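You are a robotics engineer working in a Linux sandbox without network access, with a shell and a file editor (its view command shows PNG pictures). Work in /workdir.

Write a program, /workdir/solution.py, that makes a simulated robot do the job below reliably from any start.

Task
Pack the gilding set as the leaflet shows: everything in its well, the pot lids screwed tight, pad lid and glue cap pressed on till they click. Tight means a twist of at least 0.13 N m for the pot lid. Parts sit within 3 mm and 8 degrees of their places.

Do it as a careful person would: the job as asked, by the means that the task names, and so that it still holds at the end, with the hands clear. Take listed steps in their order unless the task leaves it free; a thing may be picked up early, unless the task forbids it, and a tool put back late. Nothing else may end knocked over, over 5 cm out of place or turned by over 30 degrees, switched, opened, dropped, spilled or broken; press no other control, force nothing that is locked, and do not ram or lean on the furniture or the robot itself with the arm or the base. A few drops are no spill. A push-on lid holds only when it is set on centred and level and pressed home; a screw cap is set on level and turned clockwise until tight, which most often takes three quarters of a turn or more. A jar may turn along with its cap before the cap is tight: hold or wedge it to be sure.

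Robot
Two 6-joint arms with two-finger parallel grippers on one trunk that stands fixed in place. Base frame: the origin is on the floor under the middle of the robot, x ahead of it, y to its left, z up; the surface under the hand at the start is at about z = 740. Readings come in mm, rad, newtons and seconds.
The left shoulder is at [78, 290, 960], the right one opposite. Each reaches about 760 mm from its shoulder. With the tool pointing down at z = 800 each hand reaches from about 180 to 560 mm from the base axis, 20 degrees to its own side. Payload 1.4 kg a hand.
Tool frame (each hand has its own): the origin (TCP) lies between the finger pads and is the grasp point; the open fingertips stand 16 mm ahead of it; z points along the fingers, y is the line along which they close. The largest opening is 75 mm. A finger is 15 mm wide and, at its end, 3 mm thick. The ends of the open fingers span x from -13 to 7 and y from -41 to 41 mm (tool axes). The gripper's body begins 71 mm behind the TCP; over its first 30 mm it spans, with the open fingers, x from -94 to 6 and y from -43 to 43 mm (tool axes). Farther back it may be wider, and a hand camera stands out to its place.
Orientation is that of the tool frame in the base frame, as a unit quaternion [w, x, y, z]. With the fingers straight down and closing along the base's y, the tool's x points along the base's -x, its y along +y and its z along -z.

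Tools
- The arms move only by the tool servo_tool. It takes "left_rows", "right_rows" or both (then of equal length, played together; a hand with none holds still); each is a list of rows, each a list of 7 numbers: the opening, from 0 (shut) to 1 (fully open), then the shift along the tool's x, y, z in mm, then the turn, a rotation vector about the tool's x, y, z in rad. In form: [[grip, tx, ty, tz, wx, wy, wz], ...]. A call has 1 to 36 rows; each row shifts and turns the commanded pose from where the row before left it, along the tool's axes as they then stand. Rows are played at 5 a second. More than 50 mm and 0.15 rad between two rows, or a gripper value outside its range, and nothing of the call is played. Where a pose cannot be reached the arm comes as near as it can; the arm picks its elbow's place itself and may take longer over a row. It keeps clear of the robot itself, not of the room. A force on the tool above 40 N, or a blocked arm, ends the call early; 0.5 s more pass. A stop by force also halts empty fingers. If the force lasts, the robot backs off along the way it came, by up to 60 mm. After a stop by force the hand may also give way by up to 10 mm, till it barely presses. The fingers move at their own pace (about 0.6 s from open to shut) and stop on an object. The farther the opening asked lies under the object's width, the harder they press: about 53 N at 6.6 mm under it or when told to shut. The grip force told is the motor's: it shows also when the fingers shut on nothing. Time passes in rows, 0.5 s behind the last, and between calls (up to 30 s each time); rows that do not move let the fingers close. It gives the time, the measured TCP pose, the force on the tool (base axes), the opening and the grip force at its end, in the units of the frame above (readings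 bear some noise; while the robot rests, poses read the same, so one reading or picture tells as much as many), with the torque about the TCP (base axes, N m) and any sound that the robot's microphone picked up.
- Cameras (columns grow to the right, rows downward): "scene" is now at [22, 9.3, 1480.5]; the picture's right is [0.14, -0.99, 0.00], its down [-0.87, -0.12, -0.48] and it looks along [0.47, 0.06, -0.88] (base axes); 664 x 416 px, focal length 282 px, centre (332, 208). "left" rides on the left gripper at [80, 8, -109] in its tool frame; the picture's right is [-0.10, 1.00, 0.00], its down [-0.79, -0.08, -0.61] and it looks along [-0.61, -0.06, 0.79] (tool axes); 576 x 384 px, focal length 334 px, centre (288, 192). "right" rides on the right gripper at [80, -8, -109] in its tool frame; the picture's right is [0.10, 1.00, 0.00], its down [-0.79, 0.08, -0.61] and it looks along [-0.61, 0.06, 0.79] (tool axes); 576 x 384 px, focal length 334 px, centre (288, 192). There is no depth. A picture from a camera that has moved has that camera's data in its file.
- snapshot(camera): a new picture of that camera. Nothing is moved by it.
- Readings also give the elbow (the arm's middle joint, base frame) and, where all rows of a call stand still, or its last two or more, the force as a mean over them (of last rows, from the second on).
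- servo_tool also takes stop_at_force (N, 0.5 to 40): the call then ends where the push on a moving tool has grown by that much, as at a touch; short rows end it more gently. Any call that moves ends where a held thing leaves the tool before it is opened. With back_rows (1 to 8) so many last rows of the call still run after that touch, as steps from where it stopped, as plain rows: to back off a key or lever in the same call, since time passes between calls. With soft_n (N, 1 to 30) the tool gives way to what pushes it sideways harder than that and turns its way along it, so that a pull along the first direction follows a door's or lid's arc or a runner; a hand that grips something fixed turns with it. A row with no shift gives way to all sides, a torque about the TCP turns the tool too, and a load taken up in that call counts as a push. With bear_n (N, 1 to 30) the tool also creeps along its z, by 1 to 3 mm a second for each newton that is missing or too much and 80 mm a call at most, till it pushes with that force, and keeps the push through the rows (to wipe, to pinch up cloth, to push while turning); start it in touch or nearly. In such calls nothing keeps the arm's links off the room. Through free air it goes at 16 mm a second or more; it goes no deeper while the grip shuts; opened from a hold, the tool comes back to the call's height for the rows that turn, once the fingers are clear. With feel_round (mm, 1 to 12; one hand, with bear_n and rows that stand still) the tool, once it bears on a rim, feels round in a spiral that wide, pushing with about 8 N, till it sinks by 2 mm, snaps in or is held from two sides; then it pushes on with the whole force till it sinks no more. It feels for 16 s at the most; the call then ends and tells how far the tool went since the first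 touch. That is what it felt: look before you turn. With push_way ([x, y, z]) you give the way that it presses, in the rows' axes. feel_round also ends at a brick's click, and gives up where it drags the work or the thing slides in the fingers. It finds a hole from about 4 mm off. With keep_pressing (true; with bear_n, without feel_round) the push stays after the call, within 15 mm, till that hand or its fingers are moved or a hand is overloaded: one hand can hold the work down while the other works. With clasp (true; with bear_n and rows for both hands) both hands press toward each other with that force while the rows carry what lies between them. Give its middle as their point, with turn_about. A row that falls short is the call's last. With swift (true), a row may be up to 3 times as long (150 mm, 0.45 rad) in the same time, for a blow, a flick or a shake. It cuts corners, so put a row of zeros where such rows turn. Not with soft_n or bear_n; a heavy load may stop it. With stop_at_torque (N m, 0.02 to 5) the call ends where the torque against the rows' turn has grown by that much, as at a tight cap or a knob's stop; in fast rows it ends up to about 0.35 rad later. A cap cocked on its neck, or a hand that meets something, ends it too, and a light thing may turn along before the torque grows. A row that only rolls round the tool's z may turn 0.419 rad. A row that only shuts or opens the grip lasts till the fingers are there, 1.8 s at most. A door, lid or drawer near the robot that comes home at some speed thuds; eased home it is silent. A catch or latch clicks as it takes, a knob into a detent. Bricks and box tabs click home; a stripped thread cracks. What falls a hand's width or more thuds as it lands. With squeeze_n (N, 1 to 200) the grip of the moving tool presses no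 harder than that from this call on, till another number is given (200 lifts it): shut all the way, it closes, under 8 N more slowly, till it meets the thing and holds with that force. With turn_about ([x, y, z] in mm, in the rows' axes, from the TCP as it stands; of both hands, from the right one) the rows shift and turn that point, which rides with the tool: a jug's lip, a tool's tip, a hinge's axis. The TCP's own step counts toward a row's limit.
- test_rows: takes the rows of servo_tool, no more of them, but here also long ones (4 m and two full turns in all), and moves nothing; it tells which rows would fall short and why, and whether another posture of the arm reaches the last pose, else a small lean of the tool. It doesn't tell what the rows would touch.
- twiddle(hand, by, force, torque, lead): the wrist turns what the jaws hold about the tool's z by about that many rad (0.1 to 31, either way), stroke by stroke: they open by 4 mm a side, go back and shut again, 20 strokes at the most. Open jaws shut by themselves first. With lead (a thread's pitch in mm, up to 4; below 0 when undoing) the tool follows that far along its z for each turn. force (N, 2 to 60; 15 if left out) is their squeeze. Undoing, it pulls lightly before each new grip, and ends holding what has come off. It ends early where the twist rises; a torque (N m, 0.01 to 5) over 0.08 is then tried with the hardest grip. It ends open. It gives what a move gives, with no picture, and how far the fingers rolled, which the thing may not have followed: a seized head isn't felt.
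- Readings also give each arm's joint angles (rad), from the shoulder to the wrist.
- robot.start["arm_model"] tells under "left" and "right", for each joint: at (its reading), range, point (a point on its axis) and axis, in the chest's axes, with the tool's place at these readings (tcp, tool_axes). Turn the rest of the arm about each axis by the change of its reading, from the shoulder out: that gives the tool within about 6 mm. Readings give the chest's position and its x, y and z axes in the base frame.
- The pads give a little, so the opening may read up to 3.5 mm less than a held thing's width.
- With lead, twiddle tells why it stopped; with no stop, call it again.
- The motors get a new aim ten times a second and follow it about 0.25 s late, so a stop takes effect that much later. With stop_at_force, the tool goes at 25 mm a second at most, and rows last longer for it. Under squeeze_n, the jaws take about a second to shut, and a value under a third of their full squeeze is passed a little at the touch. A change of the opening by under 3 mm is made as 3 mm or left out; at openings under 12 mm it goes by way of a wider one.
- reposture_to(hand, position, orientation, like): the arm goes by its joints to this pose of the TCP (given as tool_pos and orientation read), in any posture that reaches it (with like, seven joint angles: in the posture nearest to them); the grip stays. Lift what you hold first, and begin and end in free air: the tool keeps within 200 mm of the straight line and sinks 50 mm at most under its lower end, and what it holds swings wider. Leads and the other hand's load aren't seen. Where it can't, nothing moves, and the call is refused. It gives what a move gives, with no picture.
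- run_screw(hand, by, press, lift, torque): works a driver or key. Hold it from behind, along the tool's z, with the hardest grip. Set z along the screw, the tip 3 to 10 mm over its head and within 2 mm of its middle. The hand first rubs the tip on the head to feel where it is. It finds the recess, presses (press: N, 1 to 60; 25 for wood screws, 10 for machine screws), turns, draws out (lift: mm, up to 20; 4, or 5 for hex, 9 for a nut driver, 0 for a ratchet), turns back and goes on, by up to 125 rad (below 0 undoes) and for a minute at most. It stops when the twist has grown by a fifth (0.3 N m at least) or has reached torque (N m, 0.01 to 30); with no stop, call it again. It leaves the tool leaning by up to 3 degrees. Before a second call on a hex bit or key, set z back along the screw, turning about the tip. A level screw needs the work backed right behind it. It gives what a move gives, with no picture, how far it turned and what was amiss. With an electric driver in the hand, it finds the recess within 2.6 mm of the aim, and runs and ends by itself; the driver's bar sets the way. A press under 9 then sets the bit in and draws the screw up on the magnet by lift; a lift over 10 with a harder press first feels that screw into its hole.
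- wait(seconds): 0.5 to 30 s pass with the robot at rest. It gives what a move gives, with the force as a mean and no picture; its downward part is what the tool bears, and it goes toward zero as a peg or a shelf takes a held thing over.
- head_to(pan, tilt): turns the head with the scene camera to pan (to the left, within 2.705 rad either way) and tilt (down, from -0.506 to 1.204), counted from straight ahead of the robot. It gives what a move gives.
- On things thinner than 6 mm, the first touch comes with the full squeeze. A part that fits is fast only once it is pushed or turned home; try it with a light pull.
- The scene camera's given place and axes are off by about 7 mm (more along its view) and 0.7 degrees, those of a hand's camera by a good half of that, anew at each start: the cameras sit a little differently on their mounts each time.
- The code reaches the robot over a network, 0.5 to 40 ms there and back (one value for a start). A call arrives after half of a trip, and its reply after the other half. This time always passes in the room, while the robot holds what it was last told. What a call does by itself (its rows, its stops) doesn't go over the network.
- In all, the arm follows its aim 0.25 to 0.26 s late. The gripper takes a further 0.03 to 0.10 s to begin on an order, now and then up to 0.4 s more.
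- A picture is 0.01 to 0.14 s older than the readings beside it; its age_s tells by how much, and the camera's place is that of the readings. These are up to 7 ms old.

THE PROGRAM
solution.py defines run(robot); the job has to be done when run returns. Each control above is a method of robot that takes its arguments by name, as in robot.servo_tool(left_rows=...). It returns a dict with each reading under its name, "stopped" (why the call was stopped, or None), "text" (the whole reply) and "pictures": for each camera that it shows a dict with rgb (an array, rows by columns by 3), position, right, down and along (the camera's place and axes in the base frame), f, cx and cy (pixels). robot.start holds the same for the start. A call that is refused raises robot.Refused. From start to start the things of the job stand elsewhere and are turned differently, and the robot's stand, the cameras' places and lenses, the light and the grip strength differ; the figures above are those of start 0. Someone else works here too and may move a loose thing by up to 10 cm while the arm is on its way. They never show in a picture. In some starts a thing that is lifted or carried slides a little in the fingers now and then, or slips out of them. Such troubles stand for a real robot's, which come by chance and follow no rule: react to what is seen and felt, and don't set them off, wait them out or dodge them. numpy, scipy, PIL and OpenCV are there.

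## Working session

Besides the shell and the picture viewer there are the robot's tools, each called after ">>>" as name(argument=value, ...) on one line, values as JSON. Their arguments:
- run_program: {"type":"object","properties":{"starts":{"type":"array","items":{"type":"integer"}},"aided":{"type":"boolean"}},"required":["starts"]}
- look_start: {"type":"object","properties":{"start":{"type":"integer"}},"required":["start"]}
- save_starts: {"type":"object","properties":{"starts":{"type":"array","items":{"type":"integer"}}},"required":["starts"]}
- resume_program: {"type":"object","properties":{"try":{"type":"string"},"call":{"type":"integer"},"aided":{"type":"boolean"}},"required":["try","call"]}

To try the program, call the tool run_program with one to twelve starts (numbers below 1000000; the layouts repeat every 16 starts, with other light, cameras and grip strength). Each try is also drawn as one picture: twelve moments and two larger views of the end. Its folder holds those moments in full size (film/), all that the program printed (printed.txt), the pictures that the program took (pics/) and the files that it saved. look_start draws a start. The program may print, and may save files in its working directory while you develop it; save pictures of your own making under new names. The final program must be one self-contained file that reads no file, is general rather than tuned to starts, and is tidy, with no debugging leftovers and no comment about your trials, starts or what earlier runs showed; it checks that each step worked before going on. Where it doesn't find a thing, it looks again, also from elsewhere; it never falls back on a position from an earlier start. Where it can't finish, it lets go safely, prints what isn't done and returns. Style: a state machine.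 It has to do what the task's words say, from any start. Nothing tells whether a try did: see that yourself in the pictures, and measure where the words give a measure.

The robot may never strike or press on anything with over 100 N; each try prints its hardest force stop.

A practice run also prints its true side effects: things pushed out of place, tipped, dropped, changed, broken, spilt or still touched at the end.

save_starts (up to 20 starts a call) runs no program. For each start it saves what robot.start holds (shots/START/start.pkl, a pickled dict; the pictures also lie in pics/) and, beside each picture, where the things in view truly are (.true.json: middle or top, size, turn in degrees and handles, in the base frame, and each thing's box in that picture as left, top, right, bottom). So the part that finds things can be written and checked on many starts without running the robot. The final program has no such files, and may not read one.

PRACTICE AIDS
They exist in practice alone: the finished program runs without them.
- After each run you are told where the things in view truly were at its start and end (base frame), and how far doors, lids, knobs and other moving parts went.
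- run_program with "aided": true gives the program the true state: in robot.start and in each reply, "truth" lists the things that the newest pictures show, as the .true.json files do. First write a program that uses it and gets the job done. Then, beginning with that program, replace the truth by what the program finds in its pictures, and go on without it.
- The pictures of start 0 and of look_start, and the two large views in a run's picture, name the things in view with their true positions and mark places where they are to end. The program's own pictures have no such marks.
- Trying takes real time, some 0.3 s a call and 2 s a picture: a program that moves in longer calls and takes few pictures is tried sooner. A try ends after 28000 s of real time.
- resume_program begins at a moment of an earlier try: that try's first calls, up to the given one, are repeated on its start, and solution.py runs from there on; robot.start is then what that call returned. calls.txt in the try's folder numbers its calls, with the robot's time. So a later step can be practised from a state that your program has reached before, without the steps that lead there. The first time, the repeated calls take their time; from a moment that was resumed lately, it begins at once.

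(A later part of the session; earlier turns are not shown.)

View /workdir/runs/016_start0/film.png

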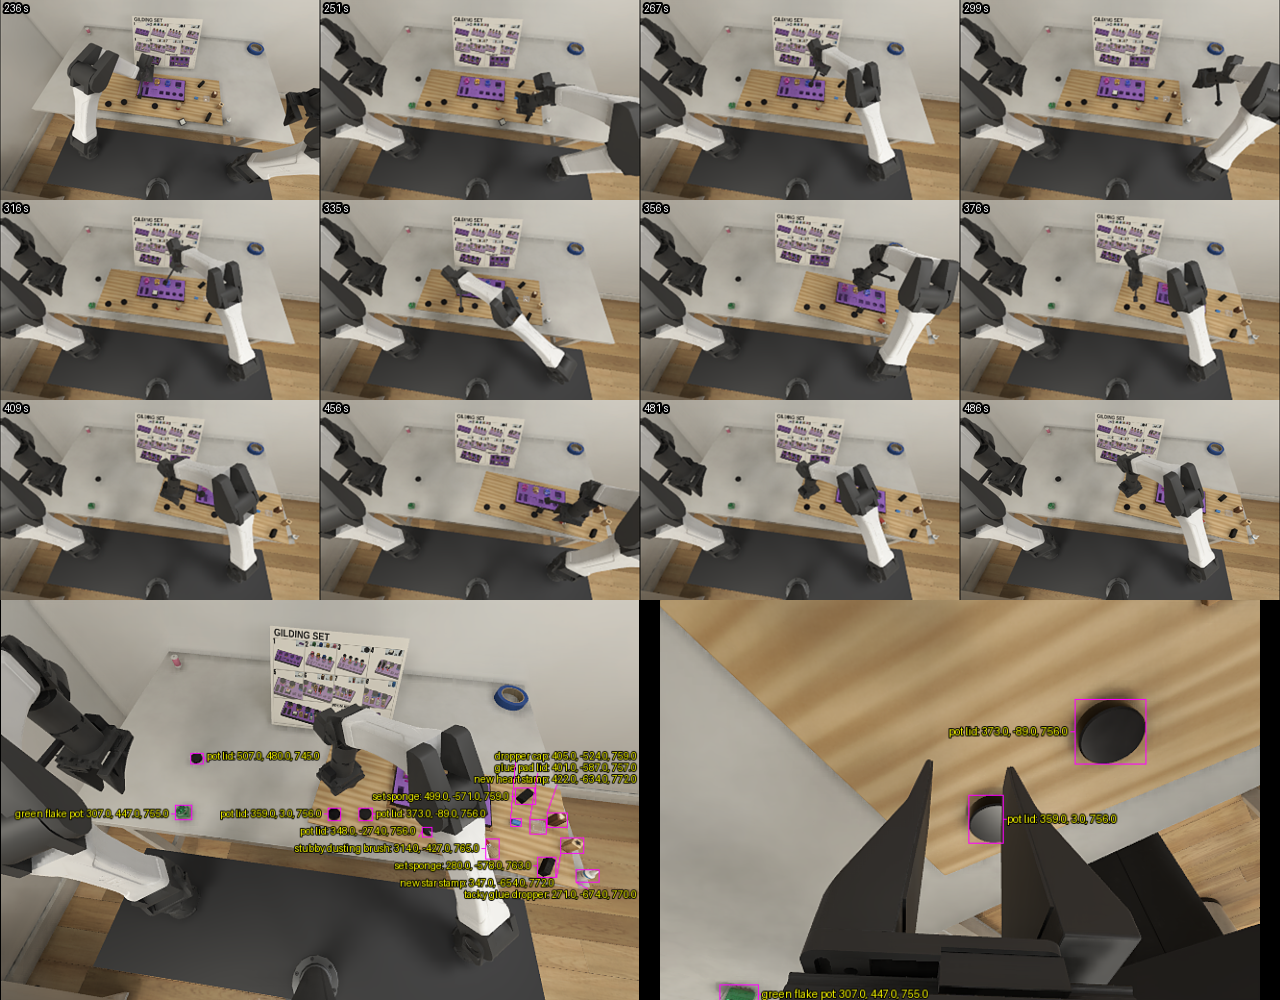

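```bash
cd /workdir && ls -la . src dev runs | head -120 && wc -l src/* dev/*.py
```

```text
.:
total 124
drwxr-xr-x  9 agent agent  4096 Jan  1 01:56 .
drwxr-xr-x 22 root  root   4096 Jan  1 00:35 ..
drwxr-xr-x  3 agent agent  4096 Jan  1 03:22 dev
-rw-r--r--  1 agent agent 21468 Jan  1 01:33 layouts.txt
drwxr-xr-x  2 agent agent  4096 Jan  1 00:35 pics
drwxr-xr-x 29 agent agent  4096 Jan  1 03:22 runs
drwxr-xr-x 18 agent agent  4096 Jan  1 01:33 shots
-rw-r--r--  1 agent agent 62810 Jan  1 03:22 solution.py
drwxr-xr-x  2 agent agent  4096 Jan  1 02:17 src
drwxr-xr-x  3 agent agent  4096 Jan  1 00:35 start0
drwxr-xr-x  2 agent agent  4096 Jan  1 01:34 v

dev:
total 326192
drwxr-xr-x 3 agent agent     4096 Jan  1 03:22 .
drwxr-xr-x 9 agent agent     4096 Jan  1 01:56 ..
drwxr-xr-x 2 agent agent     4096 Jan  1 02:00 __pycache__
-rw-r--r-- 1 agent agent     1008 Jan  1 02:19 acc.py
-rw-r--r-- 1 agent agent     1672 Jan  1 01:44 ba.py
-rw-r--r-- 1 agent agent     2227 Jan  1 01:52 ba2.py
-rw-r--r-- 1 agent agent     4298 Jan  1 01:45 base.py
-rw-r--r-- 1 agent agent      346 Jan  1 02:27 build.py
-rw-r--r-- 1 agent agent 56671769 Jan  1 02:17 close.pkl
-rw-r--r-- 1 agent agent     1504 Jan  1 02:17 conv6.py
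-rw-r--r-- 1 agent agent     1889 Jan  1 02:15 data.py
-rw-r--r-- 1 agent agent      972 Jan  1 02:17 dims.py
-rw-r--r-- 1 agent agent      583 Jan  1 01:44 em.py
-rw-r--r-- 1 agent agent     1153 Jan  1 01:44 em2.py
-rw-r--r-- 1 agent agent     1549 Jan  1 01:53 em3.py
-rw-r--r-- 1 agent agent     2375 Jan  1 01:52 em4.py
-rw-r--r-- 1 agent agent     1658 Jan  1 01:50 fing.py
-rw-r--r-- 1 agent agent     4247 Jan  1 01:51 fing2.py
-rw-r--r-- 1 agent agent      434 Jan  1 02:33 fits.py
-rw-r--r-- 1 agent agent     1186 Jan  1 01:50 fl.pkl
-rw-r--r-- 1 agent agent     3918 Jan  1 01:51 fm.pkl
-rw-r--r-- 1 agent agent 45127453 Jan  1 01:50 fp.pkl
-rw-r--r-- 1 agent agent     1391 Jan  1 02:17 gather.py
-rw-r--r-- 1 agent agent      736 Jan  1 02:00 lag.py
-rw-r--r-- 1 agent agent      523 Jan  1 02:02 lag2.py
-rw-r--r-- 1 agent agent     1392 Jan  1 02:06 leaf.py
-rw-r--r-- 1 agent agent      512 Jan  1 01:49 mont.py
-rw-r--r-- 1 agent agent 37788255 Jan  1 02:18 obs.pkl
-rw-r--r-- 1 agent agent     2264 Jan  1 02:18 opt.py
-rw-r--r-- 1 agent agent     1793 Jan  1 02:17 ov.py
-rw-r--r-- 1 agent agent     6967 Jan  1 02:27 p3_dims_version.txt
-rw-r--r-- 1 agent agent     1638 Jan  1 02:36 potev.py
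-rw-r--r-- 1 agent agent     3108 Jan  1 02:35 potopt.py
-rw-r--r-- 1 agent agent    48492 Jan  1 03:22 prog.py
-rw-r--r-- 1 agent agent     2169 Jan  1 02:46 rec.py
-rw-r--r-- 1 agent agent     1186 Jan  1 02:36 rect.py
-rw-r--r-- 1 agent agent      160 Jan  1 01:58 show.py
-rw-r--r-- 1 agent agent     1311 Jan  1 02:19 stats.py
-rw-r--r-- 1 agent agent     1279 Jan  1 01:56 t1.py
-rw-r--r-- 1 agent agent 44381630 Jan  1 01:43 tr.pkl
-rw-r--r-- 1 agent agent 44379154 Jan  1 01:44 tr2.pkl
-rw-r--r-- 1 agent agent 44379154 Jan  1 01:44 tr3.pkl
-rw-r--r-- 1 agent agent 61022669 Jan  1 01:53 tr4.pkl
-rw-r--r-- 1 agent agent     4768 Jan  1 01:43 traycal.py
-rw-r--r-- 1 agent agent      825 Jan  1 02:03 wb.py
-rw-r--r-- 1 agent agent     1024 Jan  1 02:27 x_e1.py
-rw-r--r-- 1 agent agent     1786 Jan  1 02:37 x_e2.py
-rw-r--r-- 1 agent agent      599 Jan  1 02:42 x_e3.py
-rw-r--r-- 1 agent agent     2704 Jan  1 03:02 x_e4.py
-rw-r--r-- 1 agent agent     1331 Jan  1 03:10 x_e5.py
-rw-r--r-- 1 agent agent     1061 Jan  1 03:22 x_e6.py
-rw-r--r-- 1 agent agent     1221 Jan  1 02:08 x_survey.py
-rw-r--r-- 1 agent agent    11088 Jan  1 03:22 xlib.py

runs:
total 116
drwxr-xr-x 29 agent agent 4096 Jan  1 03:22 .
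drwxr-xr-x  9 agent agent 4096 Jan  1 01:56 ..
drwxr-xr-x  3 agent agent 4096 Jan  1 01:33 002_start1
drwxr-xr-x  4 agent agent 4096 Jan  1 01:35 003_start10
drwxr-xr-x  4 agent agent 4096 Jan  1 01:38 004_start0
drwxr-xr-x  4 agent agent 4096 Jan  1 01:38 004_start14
drwxr-xr-x  4 agent agent 4096 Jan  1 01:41 005_start0
drwxr-xr-x  4 agent agent 4096 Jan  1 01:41 005_start14
drwxr-xr-x  4 agent agent 4096 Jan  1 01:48 006_start1
drwxr-xr-x  4 agent agent 4096 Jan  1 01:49 006_start4
drwxr-xr-x  4 agent agent 4096 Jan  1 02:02 007_start0
drwxr-xr-x  4 agent agent 4096 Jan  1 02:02 007_start1
drwxr-xr-x  4 agent agent 4096 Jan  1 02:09 008_start0
drwxr-xr-x  4 agent agent 4096 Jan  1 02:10 008_start3
drwxr-xr-x  4 agent agent 4096 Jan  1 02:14 009_start0
drwxr-xr-x  4 agent agent 4096 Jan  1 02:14 009_start1
drwxr-xr-x  4 agent agent 4096 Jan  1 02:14 009_start2
drwxr-xr-x  4 agent agent 4096 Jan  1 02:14 009_start3
drwxr-xr-x  4 agent agent 4096 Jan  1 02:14 009_start4
drwxr-xr-x  4 agent agent 4096 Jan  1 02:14 009_start5
drwxr-xr-x  4 agent agent 4096 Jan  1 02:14 009_start6
drwxr-xr-x  4 agent agent 4096 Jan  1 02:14 009_start7
drwxr-xr-x  4 agent agent 4096 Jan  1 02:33 010_start0
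drwxr-xr-x  4 agent agent 4096 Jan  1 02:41 011_start0
drwxr-xr-x  4 agent agent 4096 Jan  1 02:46 012_start0
drwxr-xr-x  4 agent agent 4096 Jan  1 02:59 013_start0
drwxr-xr-x  4 agent agent 4096 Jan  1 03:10 014_start0
drwxr-xr-x  4 agent agent 4096 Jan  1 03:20 015_start0
drwxr-xr-x  4 agent agent 4096 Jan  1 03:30 016_start0

src:
total 68
drwxr-xr-x 2 agent agent  4096 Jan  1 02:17 .
drwxr-xr-x 9 agent agent  4096 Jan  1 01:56 ..
-rw-r--r-- 1 agent agent  8639 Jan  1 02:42 p1_geometry.py
-rw-r--r-- 1 agent agent 18057 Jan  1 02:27 p2_vision.py
-rw-r--r-- 1 agent agent  6826 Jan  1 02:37 p3_parts.py
-rw-r--r-- 1 agent agent  4484 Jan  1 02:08 p4_room.py
-rw-r--r-- 1 agent agent  6873 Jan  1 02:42 p5_arm.py
-rw-r--r-- 1 agent agent  3613 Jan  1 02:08 p9_job.py
   210 src/p1_geometry.py
   361 src/p2_vision.py
   141 src/p3_parts.py
    78 src/p4_room.py
   136 src/p5_arm.py
    79 src/p9_job.py
    16 dev/acc.py
    35 dev/ba.py
    37 dev/ba2.py
    85 dev/base.py
     6 dev/build.py
    22 dev/conv6.py
    35 dev/data.py
    16 dev/dims.py
     7 dev/em.py
    21 dev/em2.py
    26 dev/em3.py
    41 dev/em4.py
    24 dev/fing.py
    70 dev/fing2.py
    13 dev/fits.py
    21 dev/gather.py
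    18 dev/lag.py
    10 dev/lag2.py
    21 dev/leaf.py
     9 dev/mont.py
    37 dev/opt.py
    26 dev/ov.py
    26 dev/potev.py
    53 dev/potopt.py
  1005 dev/prog.py
    40 dev/rec.py
    18 dev/rect.py
     4 dev/show.py
    22 dev/stats.py
    21 dev/t1.py
    84 dev/traycal.py
    14 dev/wb.py
    17 dev/x_e1.py
    25 dev/x_e2.py
    11 dev/x_e3.py
    39 dev/x_e4.py
    20 dev/x_e5.py
    14 dev/x_e6.py
    16 dev/x_survey.py
   166 dev/xlib.py
  3196 total
```

```bash
cd /workdir && cat src/p1_geometry.py src/p2_vision.py
```

```text
"""Packs the gilding set as its leaflet shows.

Lengths are in mm, angles in rad.  Poses are 4x4 matrices in a world frame that is tied to the tray and lies
close to the robot's base frame.  A part's own frame has its origin in the middle of its underside, z up.
"""
import itertools
from dataclasses import dataclass, field

import cv2
import numpy as np
from numpy.linalg import inv, norm
from scipy.ndimage import gaussian_filter1d
from scipy.optimize import least_squares
from scipy.spatial import ConvexHull
from scipy.spatial.transform import Rotation

# ---------------------------------------------------------------------------------------------- geometry

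UP = np.array([0.0, 0.0, 1.0])
FINGERS_DOWN = np.diag([-1.0, 1.0, -1.0, 1.0])


def frame(rotation=np.eye(3), origin=(0, 0, 0)):
    pose = np.eye(4)
    pose[:3, :3] = rotation
    pose[:3, 3] = origin
    return pose


def shift(x=0.0, y=0.0, z=0.0):
    return frame(origin=(x, y, z))


def spin(axis, angle):
    """Turn about x, y or z (axis 0, 1, 2); an array of angles gives a stack of poses."""
    angle = np.asarray(angle, float)
    pose = np.zeros(angle.shape + (4, 4))
    i, j = (axis + 1) % 3, (axis + 2) % 3
    pose[..., axis, axis] = pose[..., 3, 3] = 1
    pose[..., i, i] = pose[..., j, j] = np.cos(angle)
    pose[..., j, i] = np.sin(angle)
    pose[..., i, j] = -np.sin(angle)
    return pose


def from_vector(vector):
    """Pose from a shift (first three numbers) and a rotation vector (last three)."""
    return frame(cv2.Rodrigues(np.array(vector[3:], float))[0], vector[:3])


def rotation_vector(pose):
    return Rotation.from_matrix(pose[..., :3, :3]).as_rotvec()


def gap(a, b):
    """Shift and turn, in world axes, that take pose a to pose b."""
    turn = rotation_vector(b[..., :3, :3] @ np.swapaxes(a[..., :3, :3], -1, -2))
    return np.concatenate([b[..., :3, 3] - a[..., :3, 3], turn], -1)


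def nudged(pose, vector):
    """The pose shifted, and turned about its own origin, in world axes."""
    moved = np.array(pose)
    moved[..., :3, :3] = from_vector(vector)[:3, :3] @ pose[..., :3, :3]
    moved[..., :3, 3] += vector[:3]
    return moved


def between(start, end, stride, turn):
    """Poses from one to another, the last included, in steps no longer than a stride and a turn."""
    way = gap(start, end)
    count = int(max(norm(way[:3]) / stride, norm(way[3:]) / turn)) + 1
    return [nudged(start, way * (i + 1) / count) for i in range(count)]


def raised(pose, height):
    return shift(z=height) @ pose


def apply(pose, points):
    return np.asarray(points, float) @ np.swapaxes(pose[..., :3, :3], -1, -2) + pose[..., None, :3, 3]


def place_of(pose, point):
    return pose[..., :3, :3] @ np.asarray(point, float) + pose[..., :3, 3]


def unit(vectors):
    return vectors / (norm(vectors, axis=-1, keepdims=True) + 1e-12)


def wrap(angle, period=2 * np.pi):
    return (angle + period / 2) % period - period / 2


def heading(pose):
    return np.arctan2(pose[1, 0], pose[0, 0])


def lean(pose):
    return np.arccos(np.clip(pose[2, 2], -1, 1))


def upright(x, y, z, yaw=0.0):
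    return shift(x, y, z) @ spin(2, yaw)


# -------------------------------------------------------------------------------------------- kinematics

SIDES = {"left": 1, "right": -1}
SHOULDER = np.array([60.0, 300.0, 960.0])
SHOULDER_OUT, UPPER_ARM, FOREARM, WRIST, ELBOW_BEND = 20.0, 264.0, 252.2, 73.9, 0.2402
TOOL_OFFSET = np.array([44.0, 0.0, 166.4])
JOINT_STIFFNESS = np.array([80.0, 80.0, 80.0, 10.0, 10.0, 10.0])
JOINT_RANGE = np.array([[-2.58, 3.01], [-1.53, 2.05], [0.04, 3.05], [-1.535, 1.535], [0.04, 3.10], [-2.059, 2.059]])


def link_frames(side, joints):
    """Frames of the six links and of the tool."""
    q = np.moveaxis(np.asarray(joints), -1, 0)
    steps = (shift(*SHOULDER * [1, side, 1]) @ spin(2, -side * q[0]),
             shift(x=SHOULDER_OUT) @ spin(1, q[1]),
             shift(z=UPPER_ARM) @ spin(1, q[2] - ELBOW_BEND),
             shift(z=FOREARM) @ spin(1, q[3] + ELBOW_BEND),
             shift(z=WRIST) @ spin(0, -side * (q[4] - np.pi / 2)),
             spin(2, -side * q[5]),
             shift(*TOOL_OFFSET))
    return list(itertools.accumulate(steps, np.matmul))


def solve_joints(side, tool):
    """Joint angles for tool poses, and the reach that is left over."""
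    wrist = place_of(tool, -TOOL_OFFSET) - SHOULDER * [1, side, 1]
    azimuth = np.arctan2(wrist[..., 1], wrist[..., 0])
    local = spin(2, -azimuth) @ tool
    yaw = np.arcsin(np.clip(local[..., 1, 2], -1, 1))
    pitch = np.arctan2(local[..., 0, 2], local[..., 2, 2]) % (2 * np.pi)
    out = np.hypot(wrist[..., 0], wrist[..., 1]) - SHOULDER_OUT - WRIST * np.sin(pitch)
    rise = wrist[..., 2] - WRIST * np.cos(pitch)
    span = np.hypot(out, rise)
    elbow = np.arccos(np.clip((span ** 2 - UPPER_ARM ** 2 - FOREARM ** 2) / (2 * UPPER_ARM * FOREARM), -1, 1))
    shoulder = np.arctan2(out, rise) - np.arctan2(FOREARM * np.sin(elbow), UPPER_ARM + FOREARM * np.cos(elbow))
    rest = spin(0, yaw) @ spin(1, -pitch) @ local
    roll = np.arctan2(rest[..., 1, 0], rest[..., 0, 0])
    joints = np.stack([-side * azimuth, shoulder, elbow + ELBOW_BEND, pitch - shoulder - elbow - ELBOW_BEND,
                       np.pi / 2 + side * yaw, -side * roll], -1)
    return joints, UPPER_ARM + FOREARM - span


def joint_torques(side, joints, point, wrench):
    """What the joints must give (N m) for a force (N) and a torque (N m) at a point of the tool."""
    poses = link_frames(side, joints + 1e-4 * np.eye(7, 6))[-1] @ shift(*point)
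    return gap(poses[6], poses[:6]) * [10, 10, 10, 1e4, 1e4, 1e4] @ wrench


def gravity_torques(side, joints):
    """Rough weight on the shoulder, the elbow and the two wrist joints (N m)."""
    links = link_frames(side, joints)
    loads = [(mass, place_of(link, centre)) for link, mass, centre in
             zip(links[1:6], (1.4, 1.0, 0.45, 0.4, 0.75), ((0, 0, 130), (0, 0, 125), (0, 0, 55), (0, 0, 10), (5, 0, 75)))]
    axes = (links[1][..., :3, 1], links[2][..., :3, 1], links[3][..., :3, 1], -side * links[4][..., :3, 0])
    return np.stack([sum((np.cross(centre - links[i + 1][..., :3, 3], -UP) * axis).sum(-1) * mass * 9.81e-3
                         for mass, centre in loads[i:]) for i, axis in enumerate(axes)], -1)


class ArmErrors:
    """Learns how the true tool pose differs from the one that the motors report."""

    SPREAD = np.concatenate([np.radians([2.0, 1.0, 1.5, 2.5, 2.5, 2.5]),  # joint offsets
                             np.radians([0.08, 0.15, 0.5, 0.5]),           # sag under weight
                             np.radians([0.2, 0.2]),                       # play taken up by weight
                             np.radians([0.12, 0.08, 0.08, 0.12]),         # play taken up by motion
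                             [12, 12, 6], np.radians([0.4, 0.6, 0.5]),     # the arm's foot
                             [0.8, 0.8, 0.8], np.radians([0.15, 0.15, 0.15])])  # the tool
    SCATTER = np.array([0.6, 0.6, 0.4, 0.002, 0.002, 0.002])

    def __init__(self, side):
        self.side = side
        self.weights = np.zeros(len(self.SPREAD))
        self.samples = []

    def _model(self, weights, joints, torques, play):
        p = weights * self.SPREAD
        q = joints + p[:6]
        q[..., 1:5] += p[6:10] * (torques - [10, 5.3, 0, 0])
        q[..., 3:5] += p[10:12] * np.tanh(torques[..., 2:] / 0.06)
        q[..., [0, 3, 4, 5]] += p[12:16] * play[..., [0, 3, 4, 5]]
        foot = shift(*SHOULDER * [1, self.side, 1])
        return foot @ from_vector(p[16:22]) @ inv(foot) @ link_frames(self.side, q)[-1] @ from_vector(p[22:28])

    def true_pose(self, reported, play=np.zeros(6)):
        joints = solve_joints(self.side, reported)[0]
        nominal = link_frames(self.side, joints)[-1]
        return self._model(self.weights, joints, gravity_torques(self.side, joints), play) @ inv(nominal) @ reported

    def reported_pose(self, true, play=np.zeros(6)):
        reported = true
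        for _ in range(4):
            reported = reported @ inv(self.true_pose(reported, play)) @ true
        return reported

    def learn(self, reported, play, true):
        joints = solve_joints(self.side, reported)[0]
        self.samples.append((joints, gravity_torques(self.side, joints), play.copy(), true))
        joints, torques, plays, poses = (np.array(column) for column in zip(*self.samples))

        def misfit(weights):
            return np.append(gap(self._model(weights, joints, torques, plays), poses) / self.SCATTER, weights)

        self.weights = least_squares(misfit, self.weights, loss="soft_l1", f_scale=3, max_nfev=6).x


# ------------------------------------------------------------------------------------------------ pictures

def ramp(value, low, high):
    return np.clip((value - low) / (high - low), 0, 1)


def colour_maps(rgb, level):
    """For each colour of the set, how well each pixel of a white-balanced picture matches it (0 to 1)."""
    smooth = cv2.GaussianBlur(rgb, (0, 0), 0.7) + 6
    red, green, blue = np.log(smooth).transpose(2, 0, 1)
    red, blue = red - green, blue - green
    light = smooth.mean(2) / level
    return {
        "purple": ramp(blue, 0.25, 0.4) * ramp(red, 0.1, 0.2) * ramp(blue - red, -0.05, 0.05),
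        "magenta": ramp(red, 0.42, 0.6) * ramp(blue, 0.15, 0.3) * ramp(red - blue, -0.1, 0.02),
        "gold": ramp(blue, -0.41, -0.5) * ramp(blue + 1.5 * red, 0.02, -0.06) * ramp(red, 0.08, 0.15),
        "blue": ramp(blue, 0.2, 0.4) * ramp(red, 0.26, 0.19) * ramp(red, -0.27, -0.18),
        "green": ramp(red, -0.06, -0.2) * ramp(blue, 0, -0.12),
        "sky": ramp(red, -0.1, -0.22) * ramp(blue, 0.06, 0.16),
        "red": ramp(red, 0.33, 0.48) * ramp(blue, 0.15, 0.05) * ramp(blue, -0.3, -0.22),
        "brown": ramp(red, 0.24, 0.3) * ramp(blue, -0.18, -0.26) * ramp(blue + 1.5 * red, -0.03, 0.04) * ramp(light, 0.8, 0.65),
        "black": ramp(light, 0.6, 0.4) * ramp(abs(red), 0.3, 0.22),
        "white": ramp(light, 0.55, 0.8) * ramp(np.hypot(red, blue), 0.25, 0.15),
    }


class View:
    """A picture with its camera's pose; `covered` marks the pixels that the gripper hides."""

    def __init__(self, picture, pose, balance=np.ones(3), covered=None):
        self.rgb = picture["rgb"].astype(np.float32) * balance.astype(np.float32)
        self.pose = pose
        self.focal = picture["f"]
        self.centre = np.array([picture["cx"], picture["cy"]]) - 0.5
        self.maps = colour_maps(self.rgb, np.percentile(self.rgb[::4, ::4].mean(2), 75) + 6)
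        self.open = np.ones(self.rgb.shape[:2], np.float32) if covered is None else (~covered).astype(np.float32)

    def project(self, points, pose=None):
        pose = self.pose if pose is None else pose
        local = (points - pose[:3, 3]) @ pose[:3, :3]
        return local[..., :2] / np.maximum(local[..., 2:], 5) * self.focal + self.centre

    def rays(self, pixels):
        flat = (np.asarray(pixels, float) - self.centre) / self.focal
        return np.concatenate([flat, np.ones_like(flat[..., :1])], -1) @ self.pose[:3, :3].T

    def on_level(self, pixels, height):
        """Where the pixels' rays meet a level plane."""
        rays = self.rays(pixels)
        return self.pose[:3, 3] + rays * (height - self.pose[2, 3]) / np.minimum(rays[..., 2:], -0.02)


def camera_pose(picture):
    axes = np.array([picture["right"], picture["down"], picture["along"]]).T
    return frame(Rotation.from_matrix(axes).as_matrix(), picture["position"])


def sample(image, pixels):
    """Image values at pixels (any array shape ending in 2); zero outside."""
    flat = np.asarray(pixels, np.float32).reshape(-1, 2)
    padded = np.pad(flat, ((0, -len(flat) % 256 + 256), (0, 0))).reshape(-1, 256, 2)
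    values = cv2.remap(image, padded, None, cv2.INTER_LINEAR).reshape((-1,) + image.shape[2:])
    return values[:len(flat)].reshape(np.shape(pixels)[:-1] + image.shape[2:])


@dataclass
class Outline:
    """Points on a model's edges, their directions, their outer sides, and the rule by which each is looked for."""
    points: np.ndarray
    tangents: np.ndarray
    outward: np.ndarray
    rules: np.ndarray

    @staticmethod
    def join(outlines):
        return Outline(*(np.concatenate([getattr(o, name) for o in outlines])
                         for name in ("points", "tangents", "outward", "rules")))

    def where(self, keep):
        return Outline(self.points[keep], self.tangents[keep], self.outward[keep], self.rules[keep])


def trace(corners, rule, spacing, outward, closed=True):
    """Outline along a polyline; `outward` gives the outer side for points and tangents."""
    corners = np.asarray(corners, float)
    if closed:
        corners = np.vstack([corners, corners[:1]])
    steps = np.diff(corners, axis=0)
    run = np.append(0, np.cumsum(norm(steps, axis=1)))
    count = max(int(run[-1] / spacing), 3)
    at = (np.arange(count) + 0.5) * run[-1] / count
    leg = np.searchsorted(run, at) - 1
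    tangents = unit(steps[leg])
    points = corners[leg] + tangents * (at - run[leg])[:, None]
    return Outline(points, tangents, outward(points, tangents), np.full(count, rule, dtype="U12"))


def flat_trace(corners, rule, spacing, sign=1):
    """Outline round a level, counter-clockwise polygon; the colour lies inside, or outside for sign -1."""
    return trace(corners, rule, spacing, lambda points, tangents: sign * np.cross(tangents, UP))


STEP = 0.5
SIDE_STEPS = 4
EDGE_FLOOR = 2.5
TINTS = {"magenta": (0.8, -0.8, 0), "gold": (0.4, 1.0, -1.4), "blue": (-0.6, 0, 0.6), "green": (-1, 1, 0)}


def sides_of(values):
    """Values a little inside and a little outside of each place on the search lines."""
    return values[:, :-2 * SIDE_STEPS], values[:, 2 * SIDE_STEPS:]


def change(values, width=0.75, order=1):
    """Slope (or bend) per pixel along the search lines, from inside to outside."""
    return gaussian_filter1d(values, width / STEP, axis=1, order=order)[:, SIDE_STEPS:-SIDE_STEPS] / STEP ** order


def edge_strength(view, rule, lines, pixels_per_mm):
    """How much each place on the search lines looks like the sort of edge that the rule names."""
    colour = sample(view.rgb, lines)
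    light = colour.mean(2)
    if rule in ("rim", "neck"):
        width = 1.2 if rule == "rim" else max(1.1, 0.9 * pixels_per_mm)
        return 1.1 * width ** 2 * np.maximum(-change(colour.min(2), width, 2), 0)
    if rule == "finger":
        return np.maximum(change(light), 0) * (sides_of(light)[0] < 95)
    if rule == "light":
        inside, outside = sides_of(light + 6)
        return np.maximum(-change(light), 0) * ramp(inside / outside, 1.15, 1.5)
    contrast = np.sqrt((change(colour) ** 2).mean(2))
    if rule == "any":
        return contrast
    inside, outside = sides_of(sample(view.maps[{"tray": "purple", "brim": "black"}.get(rule, rule)], lines))
    if rule == "tray":
        return np.maximum(-change(light), 0) * (inside > 0.5)
    if rule == "black":
        return np.maximum(change(light), 0) * inside
    if rule == "brim":
        return contrast * inside
    if rule in TINTS:
        return 120 * np.maximum(-change(np.log(colour + 6) @ np.float32(TINTS[rule])), 0) * np.minimum(3 * inside, 1)
    return contrast * np.clip(2 * (inside - outside), 0, 1)


def edge_profiles(view, pose, outline, reach):
    """Edge strength across each outline point, `reach` pixels to both sides."""
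    points = apply(pose, outline.points)
    pixels = view.project(points)
    along = unit(view.project(points + 0.2 * outline.tangents @ pose[:3, :3].T) - pixels)
    normals = along[:, ::-1] * [1, -1]
    outward = view.project(points + 0.2 * outline.outward @ pose[:3, :3].T) - pixels
    normals *= np.where((outward * normals).sum(1) < 0, -1, 1)[:, None]
    count = int(reach / STEP) + 1
    offsets = np.arange(-count - SIDE_STEPS, count + SIDE_STEPS + 1) * STEP
    lines = pixels[:, None] + normals[:, None] * offsets[:, None]
    strength = np.zeros((len(points), 2 * count + 1))
    for rule in set(outline.rules):
        rows = outline.rules == rule
        strength[rows] = edge_strength(view, rule, lines[rows], view.focal / norm(pose[:3, 3] - view.pose[:3, 3]))
    seen = np.logical_and(*sides_of(sample(view.open, lines) > 0.99))
    return pixels, normals, offsets[SIDE_STEPS:-SIDE_STEPS], strength * seen, seen[:, count]


def match_edges(view, pose, outline, reach):
    """The image edge that belongs to each outline point: pixels, normals, weights, and which points are in sight."""
    pixels, normals, offsets, strength, seen = edge_profiles(view, pose, outline, reach)
    peaks = (strength[:, 1:-1] >= strength[:, :-2]) & (strength[:, 1:-1] > strength[:, 2:])
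    rating = np.sqrt(strength[:, 1:-1]) * peaks * np.exp(-0.5 * (offsets[1:-1] / reach) ** 2)
    best = rating.argmax(1) + 1
    rows = np.arange(len(best))
    before, peak, after = (strength[rows, best + k] for k in (-1, 0, 1))
    fine = np.clip(0.5 * (before - after) / np.minimum(before - 2 * peak + after, -1e-6), -0.5, 0.5)
    weights = np.clip(peak / EDGE_FLOOR - 1, 0, 1) * (rating.max(1) > 0)
    return pixels + normals * (offsets[best] + fine * STEP)[:, None], normals, weights, seen


@dataclass
class Fit:
    pose: np.ndarray
    share: float
    count: float
    spread: np.ndarray


def fit_pose(views, pose, outline_in, reaches, spread, prior=None, pivot=(0, 0, 0)):
    """Moves a model till its outline lies on the pictures' edges.

    `spread` is how far the pose may stray from `prior`, as a shift of the pivot and a turn about it in world axes.
    The result tells which share of the outline in sight found an edge, and how well the pose is pinned down.
    """
    to_pivot = shift(*pivot)
    prior = (pose if prior is None else prior) @ to_pivot
    stiffness = np.diag(np.asarray(spread, float) ** -2) if np.ndim(spread) == 1 else inv(spread)
    for reach in reaches:
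        found = []
        for view in views:
            outline = outline_in(view, pose)
            found.append((view, outline.points, *match_edges(view, pose, outline, reach)))
        for _ in range(3):
            centre = pose @ to_pivot
            normal, pull = stiffness.copy(), stiffness @ gap(centre, prior)
            agreeing = in_sight = 0
            for view, points, targets, normals, weights, seen in found:
                world = apply(pose, points)
                local = (world - view.pose[:3, 3]) @ view.pose[:3, :3]
                depth = np.maximum(local[:, 2:], 5)
                misfit = ((targets - view.project(world)) * normals).sum(1)
                slope = np.hstack([normals, -(normals * local[:, :2]).sum(1, keepdims=True) / depth]) * view.focal / depth
                slope = slope @ view.pose[:3, :3].T
                jacobian = np.hstack([slope, np.cross(world - centre[:3, 3], slope)])
                scale = max(0.45, reach / 4)
                trust = weights / (1 + (misfit / scale) ** 2) / (1.6 * scale) ** 2
                normal += jacobian.T @ (jacobian * trust[:, None])
                pull += jacobian.T @ (misfit * trust)
                agreeing += (weights * (abs(misfit) < 1.0)).sum()
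                in_sight += seen.sum()
            pose = nudged(centre, np.linalg.solve(normal, pull)) @ inv(to_pivot)
    return Fit(pose, agreeing / max(in_sight, 1), agreeing, np.sqrt(np.diag(inv(normal))))


# ----------------------------------------------------------------------------------- the gripper in its picture

CAMERA_AXIS = np.array([-0.6093, -0.0598, 0.7907])
CAMERA_RIGHT = np.array([-0.0976, 0.9952, 0.0])
CAMERA_PLACE = np.array([80.0, 8.0, -109.5])
FINGER_EDGES = (  # of the left gripper when shut: which finger, which way its outer side faces along y, corners
    (1, 1, [(3.3, 24.96, -68.8), (4.25, 24.35, -52.4), (5.7, 22.37, -48.2), (5.5, 7.5, -12.4), (5.4, 2.68, 15.0)]),
    (1, -1, [(-46.9, 1.94, -31.3), (-34.7, 1.11, -18.0), (-18.1, 0.0, 0.6), (-5.4, 0.0, 14.8), (4.7, 0.09, 15.1)]),
    (-1, -1, [(5.75, -24.97, -61.9), (5.8, -24.9, -54.4), (5.8, -7.29, -12.5), (5.6, -2.64, 14.7)]),
    (-1, 1, [(-56.1, -2.65, -41.3), (-37.5, -1.34, -20.9), (-17.9, -0.05, 1.0), (-5.4, 0.0, 14.8), (4.8, -0.11, 15.0)]))


def nominal_mount(side):
    """The hand camera's pose in the tool frame, as built."""
    along, right = unit(CAMERA_AXIS * [1, side, 1]), CAMERA_RIGHT * [side, 1, 1]
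    right = unit(right - along * (right @ along))
    return frame(np.array([right, np.cross(along, right), along]).T, CAMERA_PLACE * [1, side, 1])


def finger_corners(side, opening):
    return [(finger * side, facing * side, (np.array(corners) + [0, finger * opening / 2, 0]) * [1, side, 1])
            for finger, facing, corners in FINGER_EDGES]


def finger_outline(side, opening):
    return Outline.join([trace(corners, "finger", 1.5, lambda points, _: np.tile([0.0, facing, 0.0], (len(points), 1)), False)
                         for _, facing, corners in finger_corners(side, opening)])


def measure_mount(side, shots):
    """Where the camera really sits, from the fingers' outline in (picture, opening) pairs."""
    mount = nominal_mount(side)
    views = {View(picture, mount): finger_outline(side, opening) for picture, opening in shots}
    fits = [fit_pose(views, shift(x, 0, z), lambda view, _: views[view], (24, 14, 8, 4, 2, 2), [4, 4, 4, 0.004, 0.004, 0.004],
                     np.eye(4), CAMERA_PLACE * [1, side, 1]) for x, z in ((0, 0), (4, -3), (-4, 3), (3, 4), (-3, -4))]
    best = max(fits, key=lambda fit: fit.count)
    return inv(best.pose) @ mount, best.share


def gripper_cover(picture, side, mount, opening):
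    """The pixels that the gripper hides."""
    covered = np.zeros(picture["rgb"].shape[:2], np.uint8)

    def fill(points):
        local = apply(inv(mount), points)
        pixels = local[:, :2] / np.maximum(local[:, 2:], 5) * picture["f"] + [picture["cx"] - 0.5, picture["cy"] - 0.5]
        cv2.fillPoly(covered, [np.round(pixels).astype(np.int32)], 1)

    edges = finger_corners(side, opening)
    for (finger, _, outer), (_, _, inner) in (edges[:2], edges[2:]):
        root = finger * (opening / 2 + np.array([3.0, 25.0]))
        fill(np.vstack([outer, inner[::-1], [(-75, root[0], -70), (-60, root[1], -75)]]))
    fill([(6, y, z) for y, z in ((-66, -61), (66, -61), (66, -100), (-66, -100))])
    return cv2.dilate(covered, np.ones((3, 3), np.uint8)) > 0


# ------------------------------------------------------------------------------------------------ the tray

TABLE_TOP, BOARD_TOP, TRAY_TOP = 740.0, 751.0, 768.0
TRAY_SIZE = (290.0, 150.0)
TRAY_FACE = (285.64, 144.93)
BOARD_SIZE, BOARD_CENTRE = (740.0, 310.0), (0.0, -35.0)
POT_WELLS = (-102.5, -34.17, 34.17, 102.5)
LABEL_ROW, LABEL_SIZE = 14.3, (24.0, 7.0)
WELLS = {  # middle (to the right, to the back) and size; one number is a diameter
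    **{f"pot {i}": ((u, 40.15), (37.4, 37.4)) for i, u in enumerate(POT_WELLS)},
    "sponge 0": ((-122.57, -35.23), (18.3, 52.5)), "sponge 1": ((-88.41, -35.23), (18.3, 52.5)),
    "pad": ((-44.19, -35.23), (36.5, 36.5)), "star": ((2.01, -35.23), (25.33, 25.33)),
    "heart": ((42.19, -35.23), (25.33, 25.33)), "dropper": ((82.39, -35.23), (25.23,)), "brush": ((122.58, -35.23), (27.23,))}


def rectangle(width, depth, z=0.0, rounding=0.0):
    corners = [(sx * (width / 2 - rounding) + rounding * np.cos(a), sy * (depth / 2 - rounding) + rounding * np.sin(a), z)
               for k, (sx, sy) in enumerate(((1, 1), (-1, 1), (-1, -1), (1, -1)))
               for a in (k + np.linspace(0, 1, 4 if rounding else 1)) * np.pi / 2]
    return np.array(corners)


def circle(radius, z=0.0, corners=40):
    angles = np.arange(corners) * 2 * np.pi / corners
    return np.column_stack([radius * np.cos(angles), radius * np.sin(angles), np.full(corners, z)])


def well_rim(name):
    centre, size = WELLS[name]
    return (rectangle(*size) if len(size) == 2 else circle(size[0] / 2)) + [*centre, 0]


TRAY_OUTLINE = Outline.join([flat_trace(rectangle(*TRAY_FACE, z=-0.2), "tray", 4)]
                            + [flat_trace(well_rim(name), "tray", 2.5, -1) for name in WELLS])


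def tray_plan():
    """The tray's top at one pixel per mm, with 200 mm of margin: 1 on bright purple, else -1."""
    plan = np.full((550, 690), -1, np.float32)
    for corners, value in [(rectangle(*TRAY_FACE), 1)] + [(well_rim(name), -1) for name in WELLS if name != "pad"]:
        cv2.fillPoly(plan, [np.round(corners[:, :2] + [345, 275]).astype(np.int32)], value)
    return cv2.GaussianBlur(plan, (0, 0), 2)


def bright_purple(view):
    vivid = (view.rgb[..., 2] - view.rgb[..., 1]) * (view.maps["purple"] > 0.5)
    return vivid > 0.6 * np.percentile(vivid[vivid > 0], 80) if (vivid > 0).sum() > 50 else np.zeros(vivid.shape, bool)


def aim_at_tray(view, tray):
    """The camera pose, turned by up to 9 degrees, under which the tray's plan best matches the picture."""
    rows, columns = np.mgrid[4:view.rgb.shape[0]:8, 4:view.rgb.shape[1]:8]
    votes = ((bright_purple(view) * 2.0 - 1) * view.open)[rows, columns].ravel()
    rays = view.rays(np.column_stack([columns.ravel(), rows.ravel()])) @ view.pose[:3, :3]
    plan = tray_plan()

    def rating(pose):
        local = inv(tray) @ pose
        directions = rays @ local[:3, :3].T
        hits = local[:2, 3] - directions[:, :2] * local[2, 3] / np.minimum(directions[:, 2:], -0.05)
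        return votes @ plan[np.clip(hits[:, 1] + 275, 0, 549).astype(int), np.clip(hits[:, 0] + 345, 0, 689).astype(int)]

    angles = np.radians(np.arange(-9, 9.1, 1.0))
    return max((view.pose @ from_vector([0, 0, 0, a, b, c]) for a in angles for b in angles for c in np.radians([-4, 0, 4])),
               key=rating)


def find_tray(view):
    """The tray's pose (x to the right, y to the back, origin on its top) from the scene camera, or None."""
    count, labels, stats, _ = cv2.connectedComponentsWithStats((view.maps["purple"] > 0.5).astype(np.uint8))
    for label in np.argsort(-stats[1:, cv2.CC_STAT_AREA])[:3] + 1:
        rows, columns = np.nonzero(labels == label)
        points = view.on_level(np.column_stack([columns, rows]), TRAY_TOP)[:, :2].astype(np.float32)
        centre, size, angle = cv2.minAreaRect(points)
        if abs(max(size) - TRAY_SIZE[0]) < 30 and abs(min(size) - TRAY_SIZE[1]) < 25:
            yaw = np.radians(angle) + (np.pi / 2 if size[0] < size[1] else 0)
            fits = [fit_pose([view], upright(*centre, TRAY_TOP, yaw + turn), lambda *_: TRAY_OUTLINE, (3, 2, 1.5, 1.5),
                             [10, 10, 10, 0.012, 0.012, 0.05]) for turn in (0, np.pi)]
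            best = max(fits, key=lambda fit: fit.share)
            if best.share > 0.5:
                return best.pose
    return None
```

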